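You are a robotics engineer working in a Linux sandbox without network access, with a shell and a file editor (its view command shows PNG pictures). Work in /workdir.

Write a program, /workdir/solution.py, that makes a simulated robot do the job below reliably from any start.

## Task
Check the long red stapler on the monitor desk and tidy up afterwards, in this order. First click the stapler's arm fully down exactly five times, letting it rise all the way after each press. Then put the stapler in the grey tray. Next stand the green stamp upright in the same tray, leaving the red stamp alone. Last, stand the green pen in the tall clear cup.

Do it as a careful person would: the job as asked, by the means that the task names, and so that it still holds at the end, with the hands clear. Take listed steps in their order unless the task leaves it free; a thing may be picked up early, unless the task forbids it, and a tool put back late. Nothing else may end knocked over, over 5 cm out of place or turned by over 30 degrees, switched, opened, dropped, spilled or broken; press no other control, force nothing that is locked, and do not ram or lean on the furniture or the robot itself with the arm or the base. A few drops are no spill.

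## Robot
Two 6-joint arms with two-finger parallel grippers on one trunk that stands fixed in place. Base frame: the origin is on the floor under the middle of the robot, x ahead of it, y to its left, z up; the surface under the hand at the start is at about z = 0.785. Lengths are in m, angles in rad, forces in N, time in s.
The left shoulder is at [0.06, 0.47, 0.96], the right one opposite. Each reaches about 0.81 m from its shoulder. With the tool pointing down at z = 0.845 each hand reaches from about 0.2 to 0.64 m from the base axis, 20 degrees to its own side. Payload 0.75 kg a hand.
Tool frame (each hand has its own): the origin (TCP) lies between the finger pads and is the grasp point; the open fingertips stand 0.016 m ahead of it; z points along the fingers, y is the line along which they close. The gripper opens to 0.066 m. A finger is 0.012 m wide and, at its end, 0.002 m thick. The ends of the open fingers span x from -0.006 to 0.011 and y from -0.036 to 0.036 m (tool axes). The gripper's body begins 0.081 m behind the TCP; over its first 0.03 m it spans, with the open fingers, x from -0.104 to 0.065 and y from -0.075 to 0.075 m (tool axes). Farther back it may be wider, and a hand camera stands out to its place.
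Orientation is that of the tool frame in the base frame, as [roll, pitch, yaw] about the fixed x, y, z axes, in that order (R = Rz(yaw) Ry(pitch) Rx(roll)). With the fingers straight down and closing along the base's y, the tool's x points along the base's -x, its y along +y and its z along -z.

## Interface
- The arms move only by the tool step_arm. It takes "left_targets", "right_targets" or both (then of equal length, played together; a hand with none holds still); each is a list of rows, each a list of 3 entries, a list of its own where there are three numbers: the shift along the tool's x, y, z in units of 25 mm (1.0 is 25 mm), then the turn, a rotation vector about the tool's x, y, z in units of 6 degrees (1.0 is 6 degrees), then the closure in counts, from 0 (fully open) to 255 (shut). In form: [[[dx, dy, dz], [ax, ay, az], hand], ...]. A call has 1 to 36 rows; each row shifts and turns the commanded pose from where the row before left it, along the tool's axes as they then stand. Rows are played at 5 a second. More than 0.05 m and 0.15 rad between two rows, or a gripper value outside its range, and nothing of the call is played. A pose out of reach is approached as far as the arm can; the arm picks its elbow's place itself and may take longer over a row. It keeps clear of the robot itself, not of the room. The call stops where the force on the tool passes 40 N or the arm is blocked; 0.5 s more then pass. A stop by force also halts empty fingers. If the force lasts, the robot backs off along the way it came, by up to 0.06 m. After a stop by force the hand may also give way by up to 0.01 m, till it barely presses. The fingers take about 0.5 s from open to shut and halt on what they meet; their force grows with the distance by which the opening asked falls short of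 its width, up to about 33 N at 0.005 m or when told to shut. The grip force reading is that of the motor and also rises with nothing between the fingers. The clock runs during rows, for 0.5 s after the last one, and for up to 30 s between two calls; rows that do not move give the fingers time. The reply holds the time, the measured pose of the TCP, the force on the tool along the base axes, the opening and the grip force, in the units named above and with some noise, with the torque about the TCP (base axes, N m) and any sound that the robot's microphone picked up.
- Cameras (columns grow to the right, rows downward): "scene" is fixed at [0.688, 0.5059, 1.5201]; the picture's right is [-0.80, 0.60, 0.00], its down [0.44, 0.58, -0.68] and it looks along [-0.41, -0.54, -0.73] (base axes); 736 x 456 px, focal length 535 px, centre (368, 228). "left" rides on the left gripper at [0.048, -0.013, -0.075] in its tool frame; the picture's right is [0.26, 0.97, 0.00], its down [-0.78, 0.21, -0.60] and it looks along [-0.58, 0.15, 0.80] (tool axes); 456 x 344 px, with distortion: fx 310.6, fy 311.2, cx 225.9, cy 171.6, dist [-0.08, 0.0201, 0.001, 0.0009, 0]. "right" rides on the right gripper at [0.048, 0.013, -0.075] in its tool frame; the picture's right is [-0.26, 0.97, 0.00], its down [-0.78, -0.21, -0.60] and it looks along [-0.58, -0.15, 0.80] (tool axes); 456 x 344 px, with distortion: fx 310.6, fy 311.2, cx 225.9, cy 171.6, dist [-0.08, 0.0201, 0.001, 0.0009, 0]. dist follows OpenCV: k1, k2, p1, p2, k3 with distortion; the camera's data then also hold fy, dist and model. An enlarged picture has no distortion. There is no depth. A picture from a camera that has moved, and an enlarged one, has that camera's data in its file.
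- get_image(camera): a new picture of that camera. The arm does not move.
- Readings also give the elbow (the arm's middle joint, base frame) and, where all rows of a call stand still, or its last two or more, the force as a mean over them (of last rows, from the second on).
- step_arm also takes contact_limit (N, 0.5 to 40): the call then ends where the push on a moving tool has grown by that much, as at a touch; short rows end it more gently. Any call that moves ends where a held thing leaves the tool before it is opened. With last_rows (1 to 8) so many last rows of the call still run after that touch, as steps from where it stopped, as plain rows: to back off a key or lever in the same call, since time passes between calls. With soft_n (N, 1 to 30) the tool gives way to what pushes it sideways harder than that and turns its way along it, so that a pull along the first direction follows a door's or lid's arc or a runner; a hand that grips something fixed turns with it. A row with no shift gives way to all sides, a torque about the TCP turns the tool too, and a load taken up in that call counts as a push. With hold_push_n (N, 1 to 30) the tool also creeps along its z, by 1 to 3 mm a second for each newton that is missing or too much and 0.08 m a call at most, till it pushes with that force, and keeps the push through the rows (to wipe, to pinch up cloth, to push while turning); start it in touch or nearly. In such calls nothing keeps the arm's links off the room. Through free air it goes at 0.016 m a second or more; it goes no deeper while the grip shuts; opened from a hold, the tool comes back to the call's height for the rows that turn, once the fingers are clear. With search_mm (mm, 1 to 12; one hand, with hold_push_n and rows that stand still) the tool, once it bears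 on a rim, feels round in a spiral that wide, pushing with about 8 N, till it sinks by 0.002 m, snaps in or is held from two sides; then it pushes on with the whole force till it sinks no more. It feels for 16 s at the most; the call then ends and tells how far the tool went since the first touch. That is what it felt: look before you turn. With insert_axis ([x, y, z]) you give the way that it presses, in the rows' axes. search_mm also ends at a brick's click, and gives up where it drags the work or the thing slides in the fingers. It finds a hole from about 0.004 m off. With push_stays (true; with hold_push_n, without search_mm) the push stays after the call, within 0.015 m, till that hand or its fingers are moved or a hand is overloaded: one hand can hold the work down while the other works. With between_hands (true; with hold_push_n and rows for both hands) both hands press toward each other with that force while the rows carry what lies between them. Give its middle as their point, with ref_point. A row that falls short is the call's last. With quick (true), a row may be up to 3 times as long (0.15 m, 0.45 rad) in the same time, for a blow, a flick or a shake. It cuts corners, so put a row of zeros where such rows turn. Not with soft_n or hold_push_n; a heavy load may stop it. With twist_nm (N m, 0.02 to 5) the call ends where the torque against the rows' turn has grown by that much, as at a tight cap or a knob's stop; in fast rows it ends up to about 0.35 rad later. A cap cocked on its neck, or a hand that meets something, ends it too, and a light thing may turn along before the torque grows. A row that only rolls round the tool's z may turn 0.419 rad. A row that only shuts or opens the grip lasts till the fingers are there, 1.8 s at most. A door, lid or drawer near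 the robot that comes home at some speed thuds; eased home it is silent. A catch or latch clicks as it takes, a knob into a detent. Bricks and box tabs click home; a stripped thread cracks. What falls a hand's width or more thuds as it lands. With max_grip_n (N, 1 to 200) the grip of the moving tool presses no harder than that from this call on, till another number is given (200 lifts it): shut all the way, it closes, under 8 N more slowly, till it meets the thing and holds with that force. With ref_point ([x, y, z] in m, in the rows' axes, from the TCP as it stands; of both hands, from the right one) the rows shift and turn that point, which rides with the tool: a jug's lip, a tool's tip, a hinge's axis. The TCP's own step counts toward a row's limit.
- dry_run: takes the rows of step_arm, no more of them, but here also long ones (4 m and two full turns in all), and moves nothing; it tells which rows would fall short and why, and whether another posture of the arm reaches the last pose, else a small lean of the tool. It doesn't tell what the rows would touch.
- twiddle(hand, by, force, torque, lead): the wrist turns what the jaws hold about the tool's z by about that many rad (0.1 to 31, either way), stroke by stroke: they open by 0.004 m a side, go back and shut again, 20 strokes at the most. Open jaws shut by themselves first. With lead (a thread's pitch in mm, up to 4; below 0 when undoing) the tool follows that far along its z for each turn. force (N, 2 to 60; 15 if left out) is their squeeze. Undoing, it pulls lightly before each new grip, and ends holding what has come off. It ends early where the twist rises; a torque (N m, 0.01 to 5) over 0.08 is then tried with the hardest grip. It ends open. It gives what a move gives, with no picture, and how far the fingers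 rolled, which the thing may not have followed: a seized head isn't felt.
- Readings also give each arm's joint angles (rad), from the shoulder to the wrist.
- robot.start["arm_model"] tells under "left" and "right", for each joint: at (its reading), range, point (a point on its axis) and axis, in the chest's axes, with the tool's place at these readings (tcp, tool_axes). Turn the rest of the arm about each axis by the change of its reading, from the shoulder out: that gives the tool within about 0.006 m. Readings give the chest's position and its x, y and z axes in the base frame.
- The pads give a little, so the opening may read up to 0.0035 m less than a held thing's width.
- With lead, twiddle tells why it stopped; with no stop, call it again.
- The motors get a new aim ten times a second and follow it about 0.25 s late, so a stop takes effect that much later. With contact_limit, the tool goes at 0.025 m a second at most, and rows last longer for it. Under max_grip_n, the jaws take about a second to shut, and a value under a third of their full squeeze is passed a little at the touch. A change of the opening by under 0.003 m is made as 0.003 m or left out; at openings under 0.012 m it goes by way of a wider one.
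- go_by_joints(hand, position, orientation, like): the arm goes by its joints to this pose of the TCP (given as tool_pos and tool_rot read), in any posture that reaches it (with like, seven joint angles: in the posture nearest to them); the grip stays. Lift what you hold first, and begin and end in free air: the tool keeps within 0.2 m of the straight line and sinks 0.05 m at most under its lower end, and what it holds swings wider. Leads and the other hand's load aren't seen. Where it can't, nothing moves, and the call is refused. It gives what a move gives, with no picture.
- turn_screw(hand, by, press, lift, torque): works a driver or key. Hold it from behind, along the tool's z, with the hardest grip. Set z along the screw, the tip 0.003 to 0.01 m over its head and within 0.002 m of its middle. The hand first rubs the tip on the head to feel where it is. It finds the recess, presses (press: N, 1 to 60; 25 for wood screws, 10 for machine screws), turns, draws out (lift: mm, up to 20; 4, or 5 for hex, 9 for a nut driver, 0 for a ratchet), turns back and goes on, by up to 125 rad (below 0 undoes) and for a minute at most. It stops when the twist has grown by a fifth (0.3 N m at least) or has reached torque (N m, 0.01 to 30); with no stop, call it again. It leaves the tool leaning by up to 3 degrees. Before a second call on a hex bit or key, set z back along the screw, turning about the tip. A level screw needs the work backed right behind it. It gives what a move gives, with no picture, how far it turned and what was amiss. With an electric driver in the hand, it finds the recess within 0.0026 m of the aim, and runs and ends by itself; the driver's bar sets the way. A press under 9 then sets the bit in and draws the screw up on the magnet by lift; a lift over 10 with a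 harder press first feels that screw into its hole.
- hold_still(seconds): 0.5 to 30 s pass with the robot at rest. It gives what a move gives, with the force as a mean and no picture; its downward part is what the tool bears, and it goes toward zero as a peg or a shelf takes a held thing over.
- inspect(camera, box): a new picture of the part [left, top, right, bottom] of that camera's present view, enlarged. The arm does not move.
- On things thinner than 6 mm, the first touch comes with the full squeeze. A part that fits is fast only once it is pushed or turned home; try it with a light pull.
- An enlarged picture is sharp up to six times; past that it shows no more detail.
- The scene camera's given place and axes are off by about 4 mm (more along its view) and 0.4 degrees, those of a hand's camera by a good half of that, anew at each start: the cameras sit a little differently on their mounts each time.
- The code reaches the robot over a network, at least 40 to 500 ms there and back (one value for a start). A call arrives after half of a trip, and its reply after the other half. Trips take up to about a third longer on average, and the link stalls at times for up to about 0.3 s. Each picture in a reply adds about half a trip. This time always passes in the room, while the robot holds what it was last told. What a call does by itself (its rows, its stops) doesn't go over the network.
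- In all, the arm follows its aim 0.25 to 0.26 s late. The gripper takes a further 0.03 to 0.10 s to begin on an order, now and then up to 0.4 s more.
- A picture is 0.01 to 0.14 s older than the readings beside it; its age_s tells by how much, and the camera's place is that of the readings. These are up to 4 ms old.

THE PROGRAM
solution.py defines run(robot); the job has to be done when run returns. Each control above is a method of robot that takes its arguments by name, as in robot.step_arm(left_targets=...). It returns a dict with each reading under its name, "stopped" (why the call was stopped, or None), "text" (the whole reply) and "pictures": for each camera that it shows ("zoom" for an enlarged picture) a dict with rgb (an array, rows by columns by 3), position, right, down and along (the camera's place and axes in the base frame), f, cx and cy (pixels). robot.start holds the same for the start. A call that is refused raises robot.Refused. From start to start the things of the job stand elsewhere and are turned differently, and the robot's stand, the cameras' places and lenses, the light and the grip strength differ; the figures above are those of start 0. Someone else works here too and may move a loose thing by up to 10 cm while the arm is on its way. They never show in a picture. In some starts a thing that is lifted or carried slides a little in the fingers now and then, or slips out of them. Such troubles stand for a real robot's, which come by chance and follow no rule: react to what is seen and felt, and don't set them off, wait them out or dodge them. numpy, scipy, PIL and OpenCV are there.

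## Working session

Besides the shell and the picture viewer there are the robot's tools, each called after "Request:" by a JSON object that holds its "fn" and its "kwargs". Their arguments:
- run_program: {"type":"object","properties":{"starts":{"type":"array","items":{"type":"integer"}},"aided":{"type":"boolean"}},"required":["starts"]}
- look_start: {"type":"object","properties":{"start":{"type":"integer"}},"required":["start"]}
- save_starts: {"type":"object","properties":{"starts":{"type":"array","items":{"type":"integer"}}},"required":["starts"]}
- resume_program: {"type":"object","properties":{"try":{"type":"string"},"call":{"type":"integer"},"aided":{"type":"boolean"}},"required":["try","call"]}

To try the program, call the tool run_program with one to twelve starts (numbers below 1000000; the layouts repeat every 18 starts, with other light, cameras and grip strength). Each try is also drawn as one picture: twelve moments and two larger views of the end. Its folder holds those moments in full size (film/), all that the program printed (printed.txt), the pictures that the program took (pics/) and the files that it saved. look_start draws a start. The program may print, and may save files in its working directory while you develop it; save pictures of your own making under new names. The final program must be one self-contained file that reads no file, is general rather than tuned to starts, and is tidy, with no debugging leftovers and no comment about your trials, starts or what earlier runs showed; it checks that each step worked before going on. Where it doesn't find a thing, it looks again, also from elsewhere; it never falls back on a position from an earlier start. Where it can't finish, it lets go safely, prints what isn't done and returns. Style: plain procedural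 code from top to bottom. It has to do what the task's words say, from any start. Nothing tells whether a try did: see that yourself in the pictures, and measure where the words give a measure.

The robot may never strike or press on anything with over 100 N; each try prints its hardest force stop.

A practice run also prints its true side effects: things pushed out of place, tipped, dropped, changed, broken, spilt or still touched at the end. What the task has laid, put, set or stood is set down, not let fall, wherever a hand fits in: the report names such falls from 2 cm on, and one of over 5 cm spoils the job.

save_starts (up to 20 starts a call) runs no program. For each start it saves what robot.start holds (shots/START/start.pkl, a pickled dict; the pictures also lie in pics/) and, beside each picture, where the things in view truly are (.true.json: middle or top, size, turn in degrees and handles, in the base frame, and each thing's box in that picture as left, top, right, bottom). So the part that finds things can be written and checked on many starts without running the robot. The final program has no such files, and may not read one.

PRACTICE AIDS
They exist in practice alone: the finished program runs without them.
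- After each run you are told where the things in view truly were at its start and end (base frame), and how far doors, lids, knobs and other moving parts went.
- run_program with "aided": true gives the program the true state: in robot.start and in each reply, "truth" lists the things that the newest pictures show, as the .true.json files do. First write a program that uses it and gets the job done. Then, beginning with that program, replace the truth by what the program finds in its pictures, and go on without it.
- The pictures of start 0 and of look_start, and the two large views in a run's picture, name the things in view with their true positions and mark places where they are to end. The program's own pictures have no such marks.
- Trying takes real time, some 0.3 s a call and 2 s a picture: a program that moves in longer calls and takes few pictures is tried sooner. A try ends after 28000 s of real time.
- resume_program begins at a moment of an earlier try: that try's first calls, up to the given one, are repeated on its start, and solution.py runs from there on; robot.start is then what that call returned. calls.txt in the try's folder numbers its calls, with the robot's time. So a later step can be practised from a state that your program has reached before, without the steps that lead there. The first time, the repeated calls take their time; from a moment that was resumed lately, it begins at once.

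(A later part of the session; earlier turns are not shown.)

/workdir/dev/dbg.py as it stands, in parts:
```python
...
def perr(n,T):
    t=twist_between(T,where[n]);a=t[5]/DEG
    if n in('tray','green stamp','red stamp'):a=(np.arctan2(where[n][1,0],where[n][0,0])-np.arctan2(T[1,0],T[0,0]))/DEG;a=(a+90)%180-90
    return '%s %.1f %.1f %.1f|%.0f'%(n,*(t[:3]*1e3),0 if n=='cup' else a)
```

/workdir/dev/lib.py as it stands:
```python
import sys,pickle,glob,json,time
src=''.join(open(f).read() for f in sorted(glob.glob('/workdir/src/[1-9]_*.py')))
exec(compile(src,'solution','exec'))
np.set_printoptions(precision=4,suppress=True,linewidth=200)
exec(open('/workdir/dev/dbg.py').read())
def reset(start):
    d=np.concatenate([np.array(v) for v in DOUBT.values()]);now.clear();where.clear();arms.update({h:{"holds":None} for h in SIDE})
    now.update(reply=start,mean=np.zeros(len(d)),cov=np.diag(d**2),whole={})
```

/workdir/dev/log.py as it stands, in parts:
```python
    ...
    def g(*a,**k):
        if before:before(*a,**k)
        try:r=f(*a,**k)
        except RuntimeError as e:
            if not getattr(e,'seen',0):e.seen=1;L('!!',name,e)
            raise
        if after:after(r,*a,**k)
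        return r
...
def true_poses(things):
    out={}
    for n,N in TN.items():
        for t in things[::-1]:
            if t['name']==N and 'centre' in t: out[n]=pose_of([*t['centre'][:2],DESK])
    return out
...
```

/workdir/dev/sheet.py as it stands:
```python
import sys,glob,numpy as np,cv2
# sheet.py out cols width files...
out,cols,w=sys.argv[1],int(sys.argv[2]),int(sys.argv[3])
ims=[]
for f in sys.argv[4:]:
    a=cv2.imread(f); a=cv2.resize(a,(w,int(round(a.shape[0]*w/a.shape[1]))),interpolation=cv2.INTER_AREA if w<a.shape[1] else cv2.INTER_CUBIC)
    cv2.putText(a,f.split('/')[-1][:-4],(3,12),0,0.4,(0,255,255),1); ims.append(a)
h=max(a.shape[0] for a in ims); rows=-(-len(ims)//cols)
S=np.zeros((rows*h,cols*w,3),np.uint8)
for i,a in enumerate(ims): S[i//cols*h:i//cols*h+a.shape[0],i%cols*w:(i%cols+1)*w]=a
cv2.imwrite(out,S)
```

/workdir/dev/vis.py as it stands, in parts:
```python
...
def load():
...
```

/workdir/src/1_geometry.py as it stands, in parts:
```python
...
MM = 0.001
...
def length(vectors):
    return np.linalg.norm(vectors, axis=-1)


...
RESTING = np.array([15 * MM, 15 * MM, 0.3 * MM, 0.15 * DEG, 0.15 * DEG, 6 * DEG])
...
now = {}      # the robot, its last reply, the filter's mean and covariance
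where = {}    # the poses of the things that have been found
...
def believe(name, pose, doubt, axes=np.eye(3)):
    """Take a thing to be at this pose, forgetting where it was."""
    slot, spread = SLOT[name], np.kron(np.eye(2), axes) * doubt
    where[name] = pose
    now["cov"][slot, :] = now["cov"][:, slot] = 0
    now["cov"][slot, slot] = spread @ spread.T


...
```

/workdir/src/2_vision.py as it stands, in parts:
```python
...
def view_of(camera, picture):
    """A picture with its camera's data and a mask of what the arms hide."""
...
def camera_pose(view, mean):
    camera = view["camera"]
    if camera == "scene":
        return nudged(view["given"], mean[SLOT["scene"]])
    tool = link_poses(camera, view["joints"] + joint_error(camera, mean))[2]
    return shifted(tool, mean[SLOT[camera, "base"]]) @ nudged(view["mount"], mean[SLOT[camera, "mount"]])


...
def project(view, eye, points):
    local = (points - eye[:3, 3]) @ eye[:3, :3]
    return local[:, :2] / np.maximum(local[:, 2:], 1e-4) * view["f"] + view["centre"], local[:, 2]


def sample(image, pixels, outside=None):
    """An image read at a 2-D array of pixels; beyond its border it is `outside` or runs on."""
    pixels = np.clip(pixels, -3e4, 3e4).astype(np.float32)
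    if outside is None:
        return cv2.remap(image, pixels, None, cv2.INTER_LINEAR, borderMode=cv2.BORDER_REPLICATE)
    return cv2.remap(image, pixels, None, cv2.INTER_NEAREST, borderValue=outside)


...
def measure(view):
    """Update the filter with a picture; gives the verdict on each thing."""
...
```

```bash
cd /workdir; cut -c1-190 runs/006_start3/log.txt | head -175
```

```text
   0.0 c0 == survey
   0.0 c4  see v001 scene f1782 sta+97/100
   0.0 c4  search scene stapler False True [274.9 -28.7 785. ]
   0.0 c5  see v002 scene f2450 gre+100/100
   0.0 c5  search scene green stamp False True [509.8 -32.3 785. ]
   0.0 c6  see v003 scene f946 sta+92/78 gre+100/100 tra+98/100
   0.0 c6  search scene tray False True [ 409.  -215.6  785. ]
   0.0 c7  see v004 scene f2396 sta+100/61 pen+77/100
   0.0 c7  search scene pen False True [275.5 158.1 790. ]
   0.0 c8  see v005 scene f2829 red+100/100
   0.0 c8  search scene red stamp False True [477.4 236.9 785. ]
   0.0 c9  see v006 scene f2629 sta+97/47 gre+94/28 pen+73/64 cup+70/94
   0.0 c9  search scene cup False True [392.5  57.9 785. ]
  14.6 c10  travel l [ 225.5  253.9 1117.8] miss [ 1.7 -2.2 -2.9] 1.0deg q [-0.9 -0.5  1.9 -0.   1.4  0. ] w66.0
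  18.7 c11  travel r [ 225.5 -253.9 1117.8] miss [ 0.7  2.1 -3.6] 0.7deg q [ 0.9 -0.5  1.9 -0.   1.4  0. ] w66.0
  20.5 c12  travel l [ 235.3  265.5 1114.1] miss [ 0.4 -1.8 -1.6] 0.7deg q [-0.9 -0.5  1.9  0.   1.4  0. ] w66.0
  20.5 c13  see v007 left f292 sta+100/73 gre+100/100 tra+100/27 red+100/100 cup+88/100
  25.2 c14  travel l [ 372.5  218.4 1056.5] miss [0.5 1.  1.6] 0.5deg q [-0.7 -0.1  1.7  0.   1.2  1.1] w66.0
  25.2 c15  see v008 left f292 sta+94/48 gre+100/100 tra+100/100 pen+79/53 cup+92/100
  32.6 c16  travel l [ 260.9  122.7 1056.5] miss [-1.8  0.3  2.3] 0.6deg q [-1.  -0.1  1.7 -0.   1.2 -1.1] w66.0
  32.6 c17  see v009 left f292 sta+100/34 gre+100/59 tra?100/11 pen+92/56 red+100/50 cup+100/100
  37.3 c18  travel l [ 235.3  265.5 1114.1] miss [ 0.5 -1.  -0.6] 0.4deg q [-0.8 -0.5  1.9 -0.   1.4  0. ] w66.0
  37.3 c19  see v010 left f292 sta+100/83 gre+100/100 tra+100/42 pen+94/27 red+100/100 cup+94/100
  39.5 c20  travel r [ 235.3 -265.5 1114.1] miss [ 1.4  0.6 -0.2] 0.4deg q [ 0.9 -0.5  1.9  0.   1.4 -0. ] w66.0
  39.5 c21  see v011 right f292 sta+100/91 gre+100/100 tra+96/81 red+100/100 cup+91/100
  44.4 c22  travel r [ 260.9 -122.7 1056.5] miss [-1.7 -1.   1.5] 0.4deg q [ 1.  -0.   1.7  0.   1.2  1.1] w66.0
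  44.4 c23  see v012 right f292 sta+100/38 gre+100/100 tra+100/77 red?100/16 cup+91/69
  51.9 c24  travel r [ 372.5 -218.4 1056.5] miss [ 1.4 -2.   5.7] 0.9deg q [ 0.7 -0.   1.7 -0.   1.2 -1.1] w66.0
  51.9 c25  see v013 right f292 sta+100/36 gre+100/100 tra+100/41 pen+85/75 red+100/100 cup+97/100
  56.5 c26  travel r [ 235.3 -265.5 1114.1] miss [-0.3  1.5 -3.2] 0.8deg q [ 0.9 -0.5  1.9 -0.   1.4  0. ] w66.0
  56.5 c27  see v014 right f292 sta+100/83 gre+100/100 tra+98/80 red+100/62 cup+90/66
  56.5 c27 == click_stapler
  56.5 c27 == find stapler
  56.5 c28  see v015 scene f1812 sta+100/100 gre+100/36 tra+100/25 pen+69/100 cup+82/94
  56.5 c28  look stapler True moved [ 0.2 -0.  -0. ] [-0. -0.  0.] at [276.3 -14.8 785. ] err [0.2 0. ]
  56.5 c29  see v016 scene f473 sta+95/100 gre+100/100 tra+97/100 pen+94/100 red+100/100 cup+83/100
  60.5 c30  travel l [ 166.8  221.1 1116.1] miss [-0.4 -1.7 -0.6] 0.5deg q [-1.2 -0.5  1.9  0.   1.4  0. ] w66.0
  65.4 c31  travel r [237.4 -23.1 909.5] miss [-0.9  0.2 -0.2] 0.7deg q [ 1.2  0.5  1.4 -0.   1.3 -0.1] w66.0
  65.4 c32  see v017 right f292 sta+100/70 tra?100/3 pen+75/100 red+100/27 cup?100/14
  65.4 c33  see v018 scene f1803 sta+100/100 gre+100/36 tra+94/27 pen+72/100 cup+83/94
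  65.4 c33  look stapler True moved [ 0.2  0.2 -0. ] [-0.  0.  0.] at [276.2 -14.6 785. ] err [0.5 0.1]
  73.0 c37  reach r [237.6 -22.9 871.5] miss [0.4 0.7 0.3] 0.5deg F [ -5.1 -10.4  -4. ] w0.0
  73.0 c38  see v019 left f688 sta+100/91 gre+100/28 tra?100/9 cup+87/61
  73.0 c38  look stapler True moved [-0.1 -0.  -0. ] [0. 0. 0.] at [276.  -14.7 785. ] err [0.4 0.2]
  73.0 c38 press right touch z 859.5
  75.2 c39    z 862.0 [237.8 -22.3] aim-read -6.0 [2.8 4.4 5.6]
  75.2 c39  reach r [237.4 -23.  859.5] miss [-0.3 -0.6 -2.5] 0.4deg F [2.8 4.4 5.6] w0.0
  77.3 c40    z 844.1 [234.2 -22.7] aim-read -11.2 [-0.2  1.1 13.8]
  77.3 c40  reach r [233.6 -24.1 838.7] miss [-0.6 -1.3 -5.4] 0.5deg F [-0.2  1.1 13.8] w0.0
  78.6 c41    z 844.0 [234.3 -22.5] aim-read -15.1 [ 1.1  0.5 19.1]
  78.6 c41 click 1
  82.7 c43  reach r [237.4 -23.  871.5] miss [-0.2  1.2  1.4] 0.6deg F [ 2.1  5.6 -5.4] w0.0
  82.7 c44  see v020 left f685 sta+100/89 gre+100/28 tra?100/9 cup+88/64
  82.7 c44  look stapler True moved [ 0.1  0.  -0. ] [ 0.  0. -0.] at [276.1 -14.6 785. ] err [0.5 0.2]
  82.7 c44 press right touch z 859.5
  84.9 c45    z 861.6 [238.2 -22.5] aim-read -5.6 [0.2 0.6 4.7]
  84.9 c45  reach r [237.5 -22.9 859.5] miss [-0.7 -0.5 -2.1] 0.1deg F [0.2 0.6 4.7] w0.0
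  87.0 c46    z 844.1 [234.2 -22.7] aim-read -10.9 [ 1.1 -0.3 12.7]
  87.0 c46  reach r [233.7 -24.1 838.7] miss [-0.6 -1.3 -5.4] 0.5deg F [ 1.1 -0.3 12.7] w0.0
  88.4 c47    z 844.1 [234.3 -22.5] aim-read -14.8 [ 2.4  6.6 19.7]
  88.4 c47 click 2
  90.7 c48  reach r [237.5 -22.9 871.5] miss [-0.7  0.3  0.6] 0.4deg F [-1.4 -1.5 -8.5] w0.0
  90.7 c49  see v021 left f685 sta+100/92 gre+100/28 tra?100/9 cup+90/61
  90.7 c49  look stapler True moved [ 0.1  0.1 -0. ] [ 0.  0. -0.] at [276.2 -14.5 785. ] err [ 0.6 -0.6]
  90.7 c49 press right touch z 859.5
  92.9 c50    z 860.0 [237.4 -22.7] aim-read -4.0 [-2.2 -6.   3.1]
  92.9 c50  reach r [237.6 -22.8 859.5] miss [ 0.2 -0.1 -0.5] 0.3deg F [-2.2 -6.   3.1] w0.0
  95.0 c51    z 844.1 [234.  -22.1] aim-read -9.2 [ 1.9  4.5 11.5]
  95.0 c51  reach r [233.8 -23.9 838.7] miss [-0.2 -1.8 -5.3] 0.7deg F [ 1.9  4.5 11.5] w0.0
  96.4 c52    z 844.0 [234.1 -21.8] aim-read -13.1 [ 2.1  3.8 17.4]
  96.4 c52 click 3
  98.7 c53  reach r [237.6 -22.8 871.5] miss [ 0.3 -0.4 -0.3] 0.2deg F [ 1.6  3.4 -7.7] w0.0
  98.7 c54  see v022 left f685 sta+100/91 gre+100/28 tra?100/8 cup+90/61
  98.7 c54  look stapler True moved [ 0.2  0.2 -0. ] [ 0.  0. -0.] at [276.4 -14.3 785. ] err [ 0.8 -0.4]
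  98.7 c54 press right touch z 859.5
 100.9 c55    z 861.2 [238.7 -22.4] aim-read -5.2 [ 0.  -0.1  4.2]
 100.9 c55  reach r [237.8 -22.6 859.5] miss [-0.9 -0.2 -1.7] 0.1deg F [ 0.  -0.1  4.2] w0.0
 103.0 c56    z 844.1 [235.1 -22.4] aim-read -10.5 [ 1.6  6.9 14. ]
 103.0 c56  reach r [234.  -23.7 838.7] miss [-1.2 -1.4 -5.4] 0.7deg F [ 1.6  6.9 14. ] w0.0
 104.3 c57    z 844.1 [235.1 -22.2] aim-read -14.5 [ 2.1  6.2 20.6]
 104.3 c57 click 4
 106.7 c58  reach r [237.8 -22.6 871.5] miss [-0.1  0.7  0.7] 0.2deg F [-1.5 -1.4 -8.2] w0.0
 106.7 c59  see v023 left f685 sta+100/91 gre+100/28 tra?100/8 cup+90/61
 106.7 c59  look stapler True moved [ 0.2  0.3 -0. ] [ 0.  0. -0.] at [276.6 -14.  785. ] err [-0.1 -0.1]
 106.7 c59 press right touch z 859.5
 108.9 c60    z 862.1 [238.4 -21.6] aim-read -6.0 [0.8 2.7 4.9]
 108.9 c60  reach r [238.  -22.3 859.5] miss [-0.5 -0.7 -2.6] 0.4deg F [0.8 2.7 4.9] w0.0
 111.0 c61    z 844.0 [234.5 -22.4] aim-read -11.2 [ 1.1  4.6 15.1]
 111.0 c61  reach r [234.1 -23.4 838.7] miss [-0.3 -1.1 -5.3] 0.6deg F [ 1.1  4.6 15.1] w0.0
 112.4 c62    z 843.9 [234.5 -22.2] aim-read -15.1 [ 2.3  5.8 19.6]
 112.4 c62 click 5
 114.7 c63  reach r [238.  -22.3 871.5] miss [ 0.1 -0.1  0.3] 0.4deg F [-1.8 -1.1 -9.3] w0.0
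 114.7 c64  see v024 left f685 sta+100/91 gre+100/28 tra?100/9 cup+88/64
 114.7 c64  look stapler True moved [ 0.2  0.3 -0. ] [ 0.  0. -0.] at [276.7 -13.8 785. ] err [ 0.  -0.8]
 117.1 c65  reach r [238.1 -22.  909.5] miss [-0.4 -0.4 -3.1] 0.1deg F [ 0.5 -2.3 -7.3] w0.0
 121.5 c66  travel r [ 172.4 -226.4 1112.8] miss [ 3.1  2.5 -6. ] 1.5deg q [ 1.2 -0.5  1.9 -0.   1.4  0. ] w0.0
 123.9 c67 == tidy stapler
 123.9 c67 == find tray
 123.9 c68  see v025 scene f963 sta+100/75 gre+100/100 tra+95/100 cup+87/84
 123.9 c68  look tray True moved [-0.2 -0.  -0. ] [-0. -0. -0.] at [ 411.2 -204.6  784.8] err [ 0.5 -0.6]
 123.9 c68 == find stapler
 123.9 c69  see v026 scene f1812 sta+100/100 gre+100/36 tra+100/25 pen+73/100 cup+77/94
 123.9 c69  look stapler True moved [ 0.1  0.2 -0. ] [-0.   0.  -0.1] at [276.7 -13.2 785. ] err [ 0.1 -0.3]
 123.9 c70  see v027 scene f473 sta+94/100 gre+100/100 tra+98/100 pen+95/100 red+100/100 cup+84/100
 123.9 c70 == pick_up stapler
 123.9 c70 PLAN stapler right tilt 0 turn 180 [ 0.  0. 44.] 
 123.9 c70  travel l [ 167.3  221.4 1115.9] miss [ 0.3  1.  -1.1] 0.8deg q [-1.2 -0.5  1.9  0.   1.4  0. ] w66.0
 131.4 c71  travel r [276.6 -13.2 879. ] miss [-2.7  2.7 -0.9] 0.2deg q [ 1.1  0.6  1.3 -0.   1.3  0.8] w66.0
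 131.4 c72  see v028 right f292 sta+100/56 gre+100/53 tra?100/8 cup+86/78
 131.4 c73  see v029 scene f1812 sta+100/84 gre+100/36 tra+100/25 pen+70/84 cup+75/94
 131.4 c73  look stapler True moved [ 0.2  0.1 -0. ] [-0.  0. -0.] at [276.7 -13.1 785. ] err [ 0.1 -0. ]
 138.7 c77  reach r [276.8 -13.1 851. ] miss [0.9 0.9 3.3] 0.5deg F [ 7.3 17.  -0.5] w66.0
 138.7 c78  see v030 right f292 sta+100/58 tra?100/3 cup+100/52
 138.7 c78  look stapler True moved [-0.  -0.1  0. ] [-0. -0. -0.] at [276.7 -13.2 785. ] err [0.1 0. ]
 145.1 c82  reach r [276.7 -13.2 829. ] miss [ 1.6  0.1 -0.1] 0.3deg F [-3.7 -7.1 -5.5] w66.0
 149.0 c85  fingers r 0 ->32.8 24.1
 153.1 c87  reach r [276.5 -12.8 854.6] miss [-0.7 -0.1  0.1] 0.2deg F [ 2.2  7.3 -8.9] w32.8
 153.1 c87 == set_down stapler
 153.1 c88  see v031 right f292 sta+96/41 tra?100/6
 153.1 c89  see v032 scene f1785 sta+92/62 gre+94/28 tra?100/16 pen+78/64 cup+78/94
 153.1 c89  look stapler True moved [0.8 0.2 0.3] [-0.3 -0.2  0.1] at [278.  -12.9 810.2] err held
 153.1 c89 == find tray
 153.1 c90  see v033 scene f963 sta+86/44 gre+100/100 tra+94/100 cup+87/84
 153.1 c90  look tray True moved [-0.1  0.1 -0. ] [-0. -0. -0.] at [ 411.  -204.7  784.8] err [ 0.6 -0.5]
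 156.8 c91  travel l [ 197.7  224.4 1134.3] miss [ 1.5 -0.3 -0.8] 0.1deg q [-1.  -0.6  2.  -0.   1.2  0. ] w66.0
 163.8 c93  travel r [ 419.7 -171.7  867.2] miss [-1.1 -0.1 -0.8] 0.3deg q [0.7 0.5 1.5 0.  1.1 1. ] w32.8
 163.8 c94  see v034 scene f961 sta+100/42 gre+100/100 tra+94/80 cup+87/84
 163.8 c94  look tray True moved [ 0.1  0.4 -0. ] [-0. -0. -0.] at [ 411.1 -204.3  784.8] err [ 0.5 -0.4]
 163.8 c95  see v035 right f292 sta+96/42 tra?100/12
 163.8 c96  see v036 scene f1444 sta+100/42 gre+100/100 tra+89/58 cup+98/66
 163.8 c97  see v037 left f897 sta+100/67 gre?100/11 tra+100/59 cup?100/11
 163.8 c97  look stapler True moved [-0.7  0.2  0.3] [0.5 0.7 0.1] at [ 421.4 -171.9  823.1] err held
 170.9 c101  reach r [ 420.5 -171.1  867.6] miss [ 0.6 -0.6  0.5] 0.5deg F [  0.5  -0.2 -10.3] w32.8
 174.4 c103  reach r [ 420.5 -171.1  842.6] miss [-0.6 -0.2  0.2] 0.2deg F [-0.1 -0.3  0.8] w32.8
 174.4 c104  see v038 scene f961 sta+100/42 gre+100/100 tra+93/72 cup+87/84
 174.4 c104  look tray True moved [-0.1  0.1 -0. ] [-0. -0. -0.] at [ 411.1 -204.3  784.8] err [ 0.4 -0.3]
 174.4 c105  see v039 right f292 sta+96/42 tra?100/6
 174.4 c106  see v040 scene f1475 sta+100/42 gre+98/100 tra+78/56 cup+100/53
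 174.4 c107  see v041 left f907 sta+100/64 gre+100/27 tra+98/75 cup?100/16
 174.4 c107  look stapler True moved [-0.1  0.   0.5] [ 0.2  0.3 -0.1] at [ 421.5 -171.5  798.3] err held
 177.5 c108  reach r [ 420.4 -170.9  841.8] miss [-0.5 -0.   0. ] 0.4deg F [-12.9 -13.1  -2. ] w32.8
 180.4 c110  reach r [ 420.4 -170.9  831.8] miss [-0.3  0.  -0.5] 0.1deg F [3.  2.9 5.4] w32.8
 185.7 c113  fingers r 0.066 ->65.8 0.1
 189.1 c114  reach r [ 420.5 -170.2  881.8] miss [-0.5 -0.2 -3. ] 0.4deg F [ 2.8  0.2 -7.8] w65.8
 193.7 c115  travel r [ 261.9 -298.6 1109. ] miss [ 1.3  3.7 -3.6] 1.6deg q [ 0.7 -0.5  1.9 -0.   1.5  0. ] w65.8
 193.7 c115 == find tray
 193.7 c116  see v042 scene f963 sta+97/100 gre+100/100 tra+98/95 cup+87/84
 193.7 c116  look tray True moved [-0.  0. -0.] [-0. -0.  0.] at [ 411.1 -204.3  784.8] err [ 0.3 -0.3]
 193.7 c116 == find stapler
 193.7 c117  see v043 scene f1487 sta+97/100 gre+100/100 tra+91/83 cup?100/47
 193.7 c117  look stapler True moved [ 0.3 -0.1  0.2] [-0.1 -0.1 -0. ] at [ 421.4 -172.8  789. ] err [ 0.6 -0.8]
 193.7 c117 == tidy green stamp
 193.7 c117 == find tray
 193.7 c118  see v044 scene f963 sta+97/100 gre+100/100 tra+98/95 cup+87/84
 193.7 c118  look tray True moved [-0.1  0.  -0. ] [-0. -0.  0.] at [ 411.1 -204.3  784.8] err [ 0.2 -0.2]
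 193.7 c118 == find green stamp
 193.7 c119  see v045 scene f2451 gre+97/100 tra?60/8 cup?95/31
 193.7 c119  look green stamp True moved [ 0.2  0.  -0. ] [ 0. -0.  0.] at [512.1 -21.  785.1] err [0.3 0. ]
 193.7 c120  see v046 scene f473 sta+98/100 gre+100/100 tra+98/94 pen+100/100 red+100/100 cup+88/100
 193.7 c120 == pick_up green stamp
 193.7 c120 PLAN green stamp right tilt -30 turn -90 [ 0.  0. 52.] 
 199.7 c121  travel l [ 249.1  264.4 1129.5] miss [-1.   0.8 -0.4] 0.8deg q [-0.8 -0.6  2.  -0.   1.2  0. ] w66.0
 207.6 c122  travel r [486.8 -21.  880.4] miss [ 0.  -5.7 -4.5] 1.0deg q [ 0.9  0.8  0.9 -0.5  1.1 -2. ] w65.8
 207.6 c123  see v047 right f360 gre+100/100 cup?100/20
 207.6 c124  see v048 scene f2451 gre+97/100 tra?20/8 cup?89/14
 207.6 c124  look green stamp True moved [ 0.2  0.1 -0. ] [-0. -0.  0.] at [512.1 -20.9 785. ] err [0.5 0.2]
 215.3 c128  reach r [501.  -20.9 856.1] miss [-0.1  1.2  1.5] 0.4deg F [-12.3 -15.8  -0.2] w65.8
 215.3 c129  see v049 right f295 gre+98/100 cup?73/17
 215.3 c129  look green stamp True moved [ 0.  0. -0.] [-0.  0.  0.] at [512.1 -20.9 785. ] err [0.5 0.2]
 221.9 c133  reach r [512.  -20.9 837. ] miss [0.7 0.6 1.2] 0.3deg F [-7.5 -8.9 -1.3] w65.8
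 225.7 c136  fingers r 0 ->47.1 23.5
 230.3 c138  reach r [511.8 -21.1 861.4] miss [-1.7 -3.5 -2.7] 0.9deg F [15.2 19.1 -4.7] w47.1
 230.3 c138 == set_down green stamp
 230.3 c139  see v050 right f292 gre+97/50 cup?88/12
 230.3 c140  see v051 scene f2396 gre+94/28 tra?100/3
```

View /workdir/runs/006_start3/film.png

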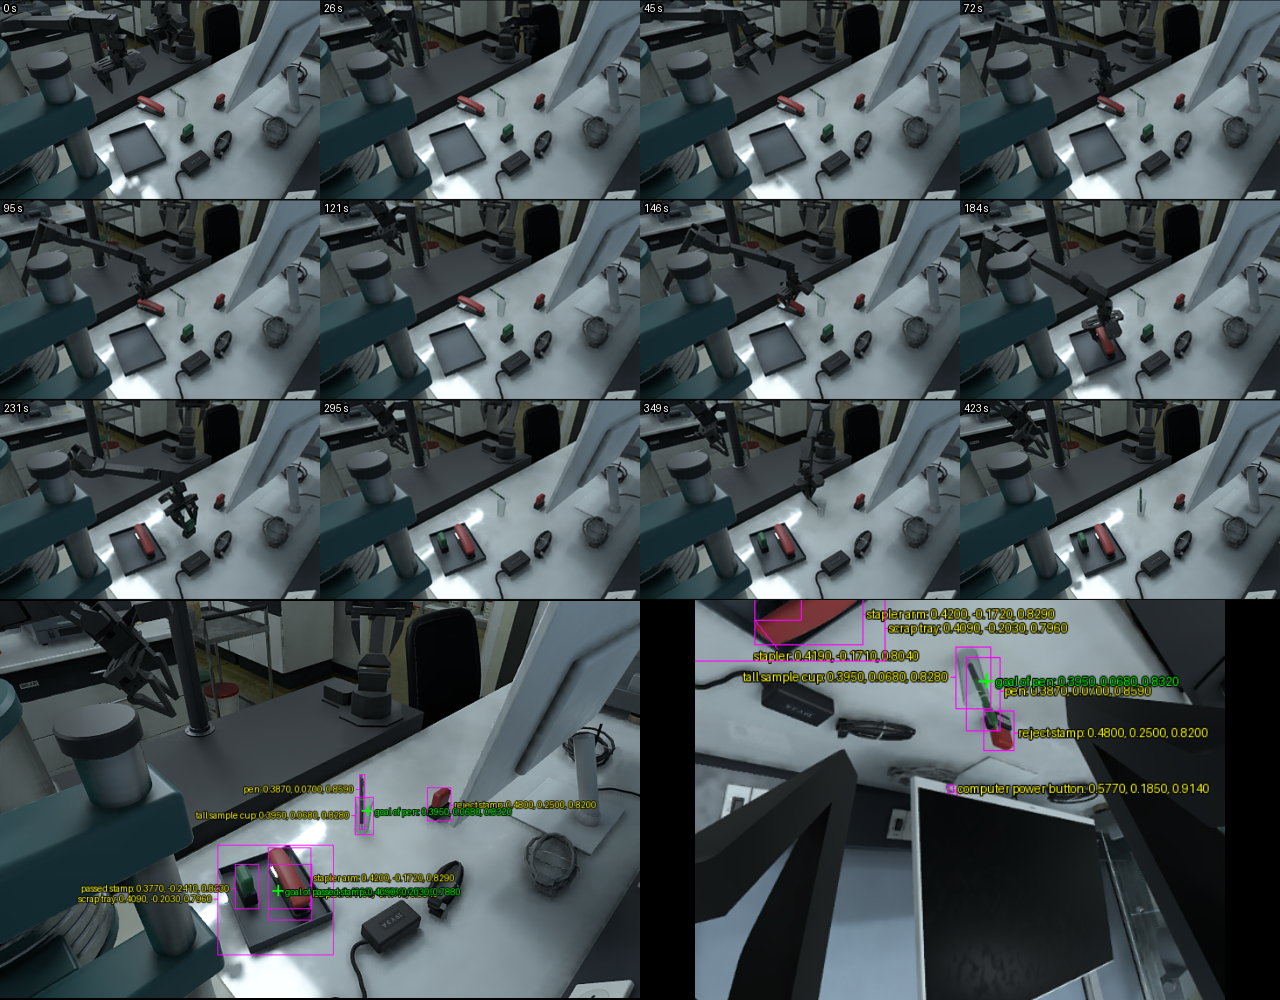

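```bash
cd /workdir && cp solution.py dev/first_ok.py; cut -c1-170 runs/006_start3/log.txt | sed -n '176,400p' | grep -v 'see v' ; grep -n 'see v' runs/006_start3/log.txt | sed -n '62,110p' | cut -c1-120 | grep pen
```

```text
 230.3 c140  look green stamp True moved [ 2.4  0.1 -1.5] [ 0.  -2.8  0.2] at [516.6 -16.7 811.2] err held
 230.3 c140 == find tray
 230.3 c141  look tray True moved [-0.  0. -0.] [-0. -0.  0.] at [ 410.7 -204.2  784.8] err [ 0.3 -0.1]
 234.2 c142  travel l [ 175.7  211.6 1138.1] miss [-0.7 -0.8 -0.6] 0.7deg q [-1.1 -0.6  2.   0.   1.1  0. ] w66.0
 250.3 c146  travel r [ 378.5 -241.5  875.6] miss [-1.5 -0.9 -4.1] 0.5deg q [ 0.7  0.5  1.5 -0.2  1.5 -0.5] w47.1
 250.3 c147  look tray True moved [-0.2  0.2 -0. ] [-0. -0. -0.] at [ 410.5 -204.   784.8] err [ 0.2 -0.1]
 250.3 c150  look green stamp True moved [-0.2  0.  -1. ] [-0.4 -0.3 -0.1] at [ 379.5 -244.2  823.5] err held
 258.1 c154  reach r [ 379.2 -241.4  879.1] miss [-1.1 -1.1  0.1] 0.3deg F [-11.2 -10.1   0.2] w47.1
 261.6 c156  reach r [ 379.2 -241.4  854.1] miss [-0.  -0.4 -0.4] 0.1deg F [ 0.  -0.5  4. ] w47.1
 261.6 c157  look tray True moved [-0.1  0.  -0. ] [-0. -0. -0.] at [ 410.8 -204.   784.8] err [ 0.1 -0. ]
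 261.6 c160  look green stamp True moved [-0.1 -0.1  0.1] [-0.  -0.  -0.2] at [ 378.9 -241.6  798.3] err held
 267.4 c163  reach r [ 379.4 -241.2  853.9] miss [ 0.   0.  -0.6] 0.3deg F [-5.8 -5.2 -5.3] w47.1
 273.2 c167  reach r [ 379.4 -241.2  843.9] miss [-0.5  0.2 -0.9] 0.1deg F [-0.2 -0.8 10.1] w47.1
 277.4 c170  fingers r 0.066 ->66.0 0.1
 280.8 c171  reach r [ 384.2 -222.   886.2] miss [-0.  -0.3  0.7] 0.3deg F [-0.9 -2.  -7.9] w66.0
 285.0 c172  travel r [ 268.1 -321.3 1100.5] miss [ 2.9  2.8 -2.3] 1.1deg q [ 0.6 -0.4  1.9  0.   1.6  0. ] w66.0
 285.0 c172 == find tray
 285.0 c173  look tray True moved [ 0. -0. -0.] [-0. -0.  0.] at [ 411.  -204.   784.7] err [ 0.2 -0. ]
 285.0 c173 == find green stamp
 285.0 c174  look green stamp True moved [ 0.2  0.  -0.1] [0.  0.1 0. ] at [ 380.1 -241.5  789.6] err [1.2 0.4]
 285.0 c174 == tidy pen
 285.0 c174 == find cup
 285.0 c175  look cup True moved [ 0.1 -0.1 -0. ] [-0.  0. -0.] at [396.9  66.9 785.4] err [ 0.  -0.1]
 285.0 c175 == find pen
 285.0 c176  look pen False moved [ 0. -0. -0.] [-0. -0.  0.] at [276.9 172.3 790. ] err [-3.   1.2]
 285.0 c180  search scene pen False True [278.9 172.2 790. ]
 285.0 c181  look pen True moved [-0.  0. -0.] [-0. -0. -0.] at [278.9 172.2 790. ] err [-1.   1.2]
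 285.0 c182 == pick_up pen
 285.0 c182 PLAN pen left tilt 10 turn -0 [-30.3  -0.   13.1] 
 294.9 c183  travel r [ 141.2 -205.1 1125.4] miss [0.3 1.3 5.2] 0.7deg q [ 1.3 -0.6  2.  -0.   1.3  0. ] w66.0
 300.9 c185  travel l [239.8 176.7 852.2] miss [-0.3  2.5  0.5] 0.4deg q [-1.1  0.1  2.2  0.2  0.8 -1.1] w27.9
 300.9 c187  look pen True moved [ 0.4 -0.   0. ] [-0.  -0.   0.2] at [279.  172.3 790. ] err [-0.8  1.5]
 306.9 c190  reach l [245.  176.  824.7] miss [-0.2  0.7 -0.4] 0.1deg F [-1.2  6.1 -4. ] w27.9
 306.9 c193  look pen False moved [ 0. -0.  0.] [ 0.  0. -0.] at [279.1 172.2 790. ] err [-25.8  69.5]
 306.9 c193 !! pick_up the pen is not where it was
 306.9 c193 == back_off
 312.8 c195  reach l [236.6 176.2 874.4] miss [ 0.7 -1.3  5.8] 0.9deg F [ 2.2 -0.9 -9.9] w66.0
 317.2 c196  travel l [ 225.5  253.9 1117.8] miss [ 3.2 -3.1 -0.2] 0.7deg q [-0.9 -0.5  1.9 -0.   1.4  0. ] w66.0
 317.2 c196 == tidy pen
 317.2 c196 == find cup
 317.2 c197  look cup True moved [ 0.1 -0.   0. ] [-0.  -0.  -0.1] at [397.6  66.4 785.4] err [ 0.7 -0.3]
 317.2 c197 == find pen
 317.2 c199  look pen False moved [ 0. -0.  0.] [-0. -0. -0.] at [279.1 172.2 790. ] err [-25.9  69.5]
 317.2 c203  search scene pen False True [305.5 103.9 790. ]
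 317.2 c205  look pen True moved [ 0.1 -0.   0. ] [0. 0. 0.] at [305.6 103.9 790. ] err [0.9 1.2]
 317.2 c206 == pick_up pen
 317.2 c206 PLAN pen left tilt 10 turn -0 [-30.3  -0.   13.1] 
 325.4 c207  travel r [ 159.3 -214.4 1120.8] miss [0.4 0.3 1.8] 0.6deg q [ 1.2 -0.5  1.9 -0.   1.3 -0. ] w66.0
 331.3 c209  travel l [267.1 111.5 852.4] miss [-1.3  4.5 -4.4] 0.9deg q [-1.1  0.3  1.9  0.2  0.8 -1. ] w27.9
 331.3 c211  look pen True moved [ 0.1 -0.1  0.1] [ 0.   0.  -0.1] at [305.4 103.8 790.1] err [0.7 1. ]
 338.8 c215  reach l [272.  110.6 824.9] miss [-0.  -0.2  0.5] 0.1deg F [ 3.1 -3.7  0.3] w27.9
 338.8 c216  look pen True moved [ 0. -0.  0.] [ 0.  0. -0.] at [305.5 103.8 790.1] err [0.8 1. ]
 345.4 c220  reach l [275.8 109.8 803.2] miss [ 0.5 -0.3  0.8] 0.5deg F [ 1.6 -3.  -1.6] w27.9
 349.4 c223  fingers l 0 ->10.8 24.5
 351.7 c224  reach l [274.6 110.6 827.5] miss [ 0.9 -3.1  8.4] 1.1deg F [  1.4  -0.4 -11. ] w10.8
 351.7 c224 == set_down pen
 351.7 c227  look pen True moved [-1.3  0.3  2.4] [-0.1 -1.  -1.4] at [303.2 107.5 808.8] err held
 351.7 c227 == find cup
 351.7 c228  look cup True moved [ 0.3 -0.  -0. ] [-0. -0.  0.] at [398.1  67.2 785.3] err [1.1 0.4]
 355.7 c229  travel r [ 206.2 -229.7 1133.6] miss [ 1.3  1.  -2.5] 0.9deg q [ 1.  -0.6  2.   0.   1.2  0. ] w66.0
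 377.4 c233  travel l [387.3  67.7 988.9] miss [-0.5 -1.1  1.7] 0.3deg q [-1.3  0.5  1.8  1.6  1.2  0.9] w8.8
 377.4 c234  look cup True moved [-0.1 -0.   0. ] [ 0.  -0.  -0.1] at [397.9  67.2 785.3] err [1.1 0.4]
 377.4 c237  look pen True moved [ 0.9  0.7 -0.5] [-1.   0.8  0.1] at [401.6  69.1 957.8] err held
 384.9 c241  reach l [385.2  66.3 989. ] miss [-0.6 -0.7  0.2] 0.3deg F [-2.9 11.2  1.1] w8.8
 388.4 c243  reach l [385.2  66.3 964. ] miss [0.  0.5 0.7] 0.2deg F [-0.3 -2.   5. ] w8.8
 388.4 c244  look cup True moved [0.1 0.1 0. ] [-0. -0.  0.] at [398.   66.9 785.3] err [0.8 0.3]
 388.4 c247  look pen True moved [-0.1 -0.4  1.3] [-2.2 -3.   0.3] at [398.   65.7 931.1] err held
 394.3 c250  reach l [384.7  67.3 966.2] miss [ 0.5 -0.8 -0.1] 0.2deg F [ 0.9 -2.   5.7] w8.8
 402.6 c254  reach l [384.7  67.3 896.2] miss [-0.3  0.4 -0.6] 0.3deg F [  6.2 -12.7  -8.7] w8.8
 406.7 c257  fingers l 0.028 ->27.7 0.0
 410.0 c258  reach l [335.5  67.2 906.9] miss [-0.9 -1.2  0.9] 0.4deg F [  4.9 -11.3  -9.1] w27.7
 419.9 c260  travel l [ 236.7  259.1 1122.3] miss [ 3.5 -2.7 -0.8] 0.7deg q [-0.8 -0.6  1.9 -0.   1.3  0. ] w27.7
 421.3 c261 == find cup
 421.3 c262  look cup True moved [ 0.2 -0.1  0. ] [-0. -0. -0.] at [397.9  66.9 785.3] err [0.7 0.2]
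 421.3 c262 == find pen
 421.3 c264  look pen True moved [-4.3  5.3 -5.9] [ 0.1 -0.1 -0.2] at [389.9  68.4 856.6] err [ 0.6 -0. ]
 421.3 c264 END cpu 37 {'left': array([-1.9,  0.1,  0.3,  5.9, -1.8, -0.5]), 'right': array([-0.6, -0. , -0. ,  2.1, -0.6, -2.2])}
209: 285.0 c175  see v063 scene f2629 pen+70/67 cup+67/94
212: 285.0 c176  see v064 scene f2396 pen?59/100 cup?64/61
214: 285.0 c180  see v065 scene f2400 pen+80/100 cup+66/59
216: 285.0 c181  see v066 scene f2400 pen+77/100 cup+67/61
218: 285.0 c182  see v067 scene f473 sta+98/100 gre+100/100 tra+98/94 pen+97/100 red+100/100 cup+88/100
223: 300.9 c186  see v068 left f292 pen+91/100 red+100/25
224: 300.9 c187  see v069 scene f2400 pen+77/100 cup?62/61
227: 306.9 c191  see v070 left f292 pen-0/100 red?100/9
228: 306.9 c192  see v071 scene f2400 pen-0/80 cup+81/66
229: 306.9 c193  see v072 right f1058 pen-0/92 red?100/2
237: 317.2 c197  see v073 scene f2636 pen-0/66 cup+90/97
240: 317.2 c198  see v074 scene f2400 pen-0/100 cup+95/67
241: 317.2 c199  see v075 right f1058 pen-0/100 red?100/5
243: 317.2 c203  see v076 scene f2270 pen+86/100 cup+94/97
245: 317.2 c204  see v077 scene f2260 tra?0/2 pen+83/100 cup+95/98
246: 317.2 c205  see v078 left f689 sta?92/20 tra?100/23 pen+88/53 cup+95/100
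248: 317.2 c206  see v079 scene f473 sta+100/100 gre+100/100 tra+97/95 pen+88/100 red+100/100 cup+94/100
253: 331.3 c210  see v080 left f292 pen+96/89 cup?77/47
254: 331.3 c211  see v081 scene f2260 tra?0/2 pen+83/100 cup+92/100
257: 338.8 c216  see v082 left f292 pen+91/100 cup?100/30
263: 351.7 c225  see v083 left f292 pen+77/41
264: 351.7 c226  see v084 scene f2245 pen?61/48 cup+88/100
265: 351.7 c227  see v085 right f962 pen+70/73 cup+89/100
268: 351.7 c228  see v086 scene f2629 pen?61/48 cup+94/100
274: 377.4 c235  see v088 left f292 pen+77/41
275: 377.4 c236  see v089 scene f1902 pen+66/69 red+100/73 cup+88/53
276: 377.4 c237  see v090 right f868 pen+69/77 red+100/53 cup?92/39
280: 388.4 c244  see v091 scene f2636 pen+90/33 cup+93/94
282: 388.4 c245  see v092 left f292 pen?60/39
283: 388.4 c246  see v093 scene f1942 pen+92/62 red+100/58 cup+98/62
284: 388.4 c247  see v094 right f871 pen+65/77 red?100/23 cup?97/48
292: 421.3 c262  see v095 scene f2636 pen?61/84 cup+98/94
295: 421.3 c263  see v096 scene f2015 tra?67/5 pen?62/100 red+100/33 cup+95/94
296: 421.3 c264  see v097 left f753 sta+88/52 tra+97/45 pen+77/100 cup+97/92
```

```bash
cd /workdir && cd runs/006_start3 && python3 ../../dev/sheet.py ../../dev/s.png 3 480 v064.jpg v082.jpg v083.jpg v084.jpg v089.jpg v090.jpg v092.jpg v096.jpg v097.jpg
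```

```text
(no output)
```

View /workdir/dev/s.png

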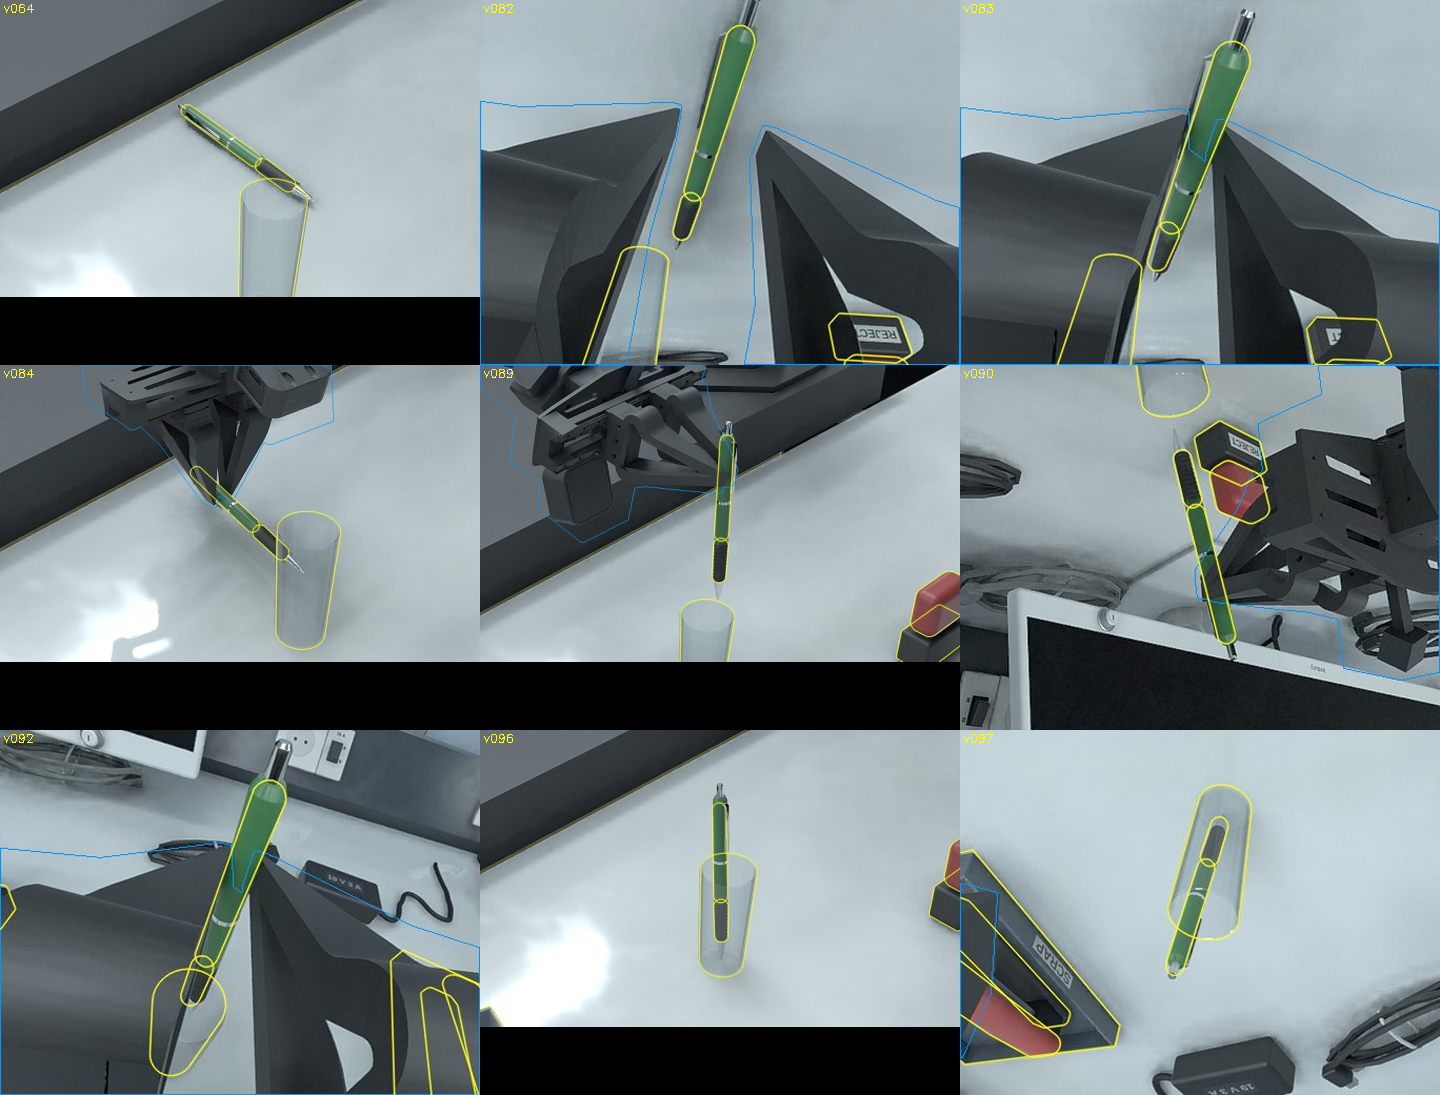

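```bash
cd /workdir && cat > dev/t15.py <<'E'
from lib import *
ims=[]
for s in [0,1,5,8,14]:
    st,out=pickle.load(open(f'runs/005_start{s}/data.pkl','rb'));reset(st)
    tp=true_poses(st['truth']+sum([o[3] for o in out],[]))
    for n,p in tp.items():believe(n,p,RESTING*[.02,.02,1,1,1,.1])
    for i in [0,1,2,4,5,3]:
        v=view_of('scene',out[i][1]);v['hidden'][:]=0;measure(v)
    eye=camera_pose(v,now['mean']);P=where['pen'];a=P[:3,0];b=np.cross(a,eye[:3,3]-P[:3,3]);b/=length(b)
    U,V=np.meshgrid(np.arange(-80,80,.125),np.arange(-10,10,.125))
    px=project(v,eye,P[:3,3]+(U.reshape(-1,1)*a+V.reshape(-1,1)*b)*MM)[0].reshape(*U.shape,2)
    im=(255*(sample(v['rgb'],px)/255.)**.7).astype(np.uint8);g=cv2.cvtColor(np.clip(sample(v['maps']['green'],px)*200,0,255).astype(np.uint8),8)
    for x in range(0,1280,80):im[:8,x]=255,0,0;im[-8:,x]=255,0,0
    im[40,::8]=im[120,::8]=255,255,0
    ims+=[im,g[20:140]][:1+(s<2)];print(perr('pen',tp['pen']))
cv2.imwrite('dev/s.png',np.vstack(ims)[:,:,::-1])
E
python3 dev/t15.py
```

```text
pen 0.9 0.0 -0.1|0
pen 0.1 0.2 0.1|0
pen 0.1 0.3 0.1|-1
pen -0.7 0.5 -0.0|-0
pen 0.8 0.3 0.1|-0
```

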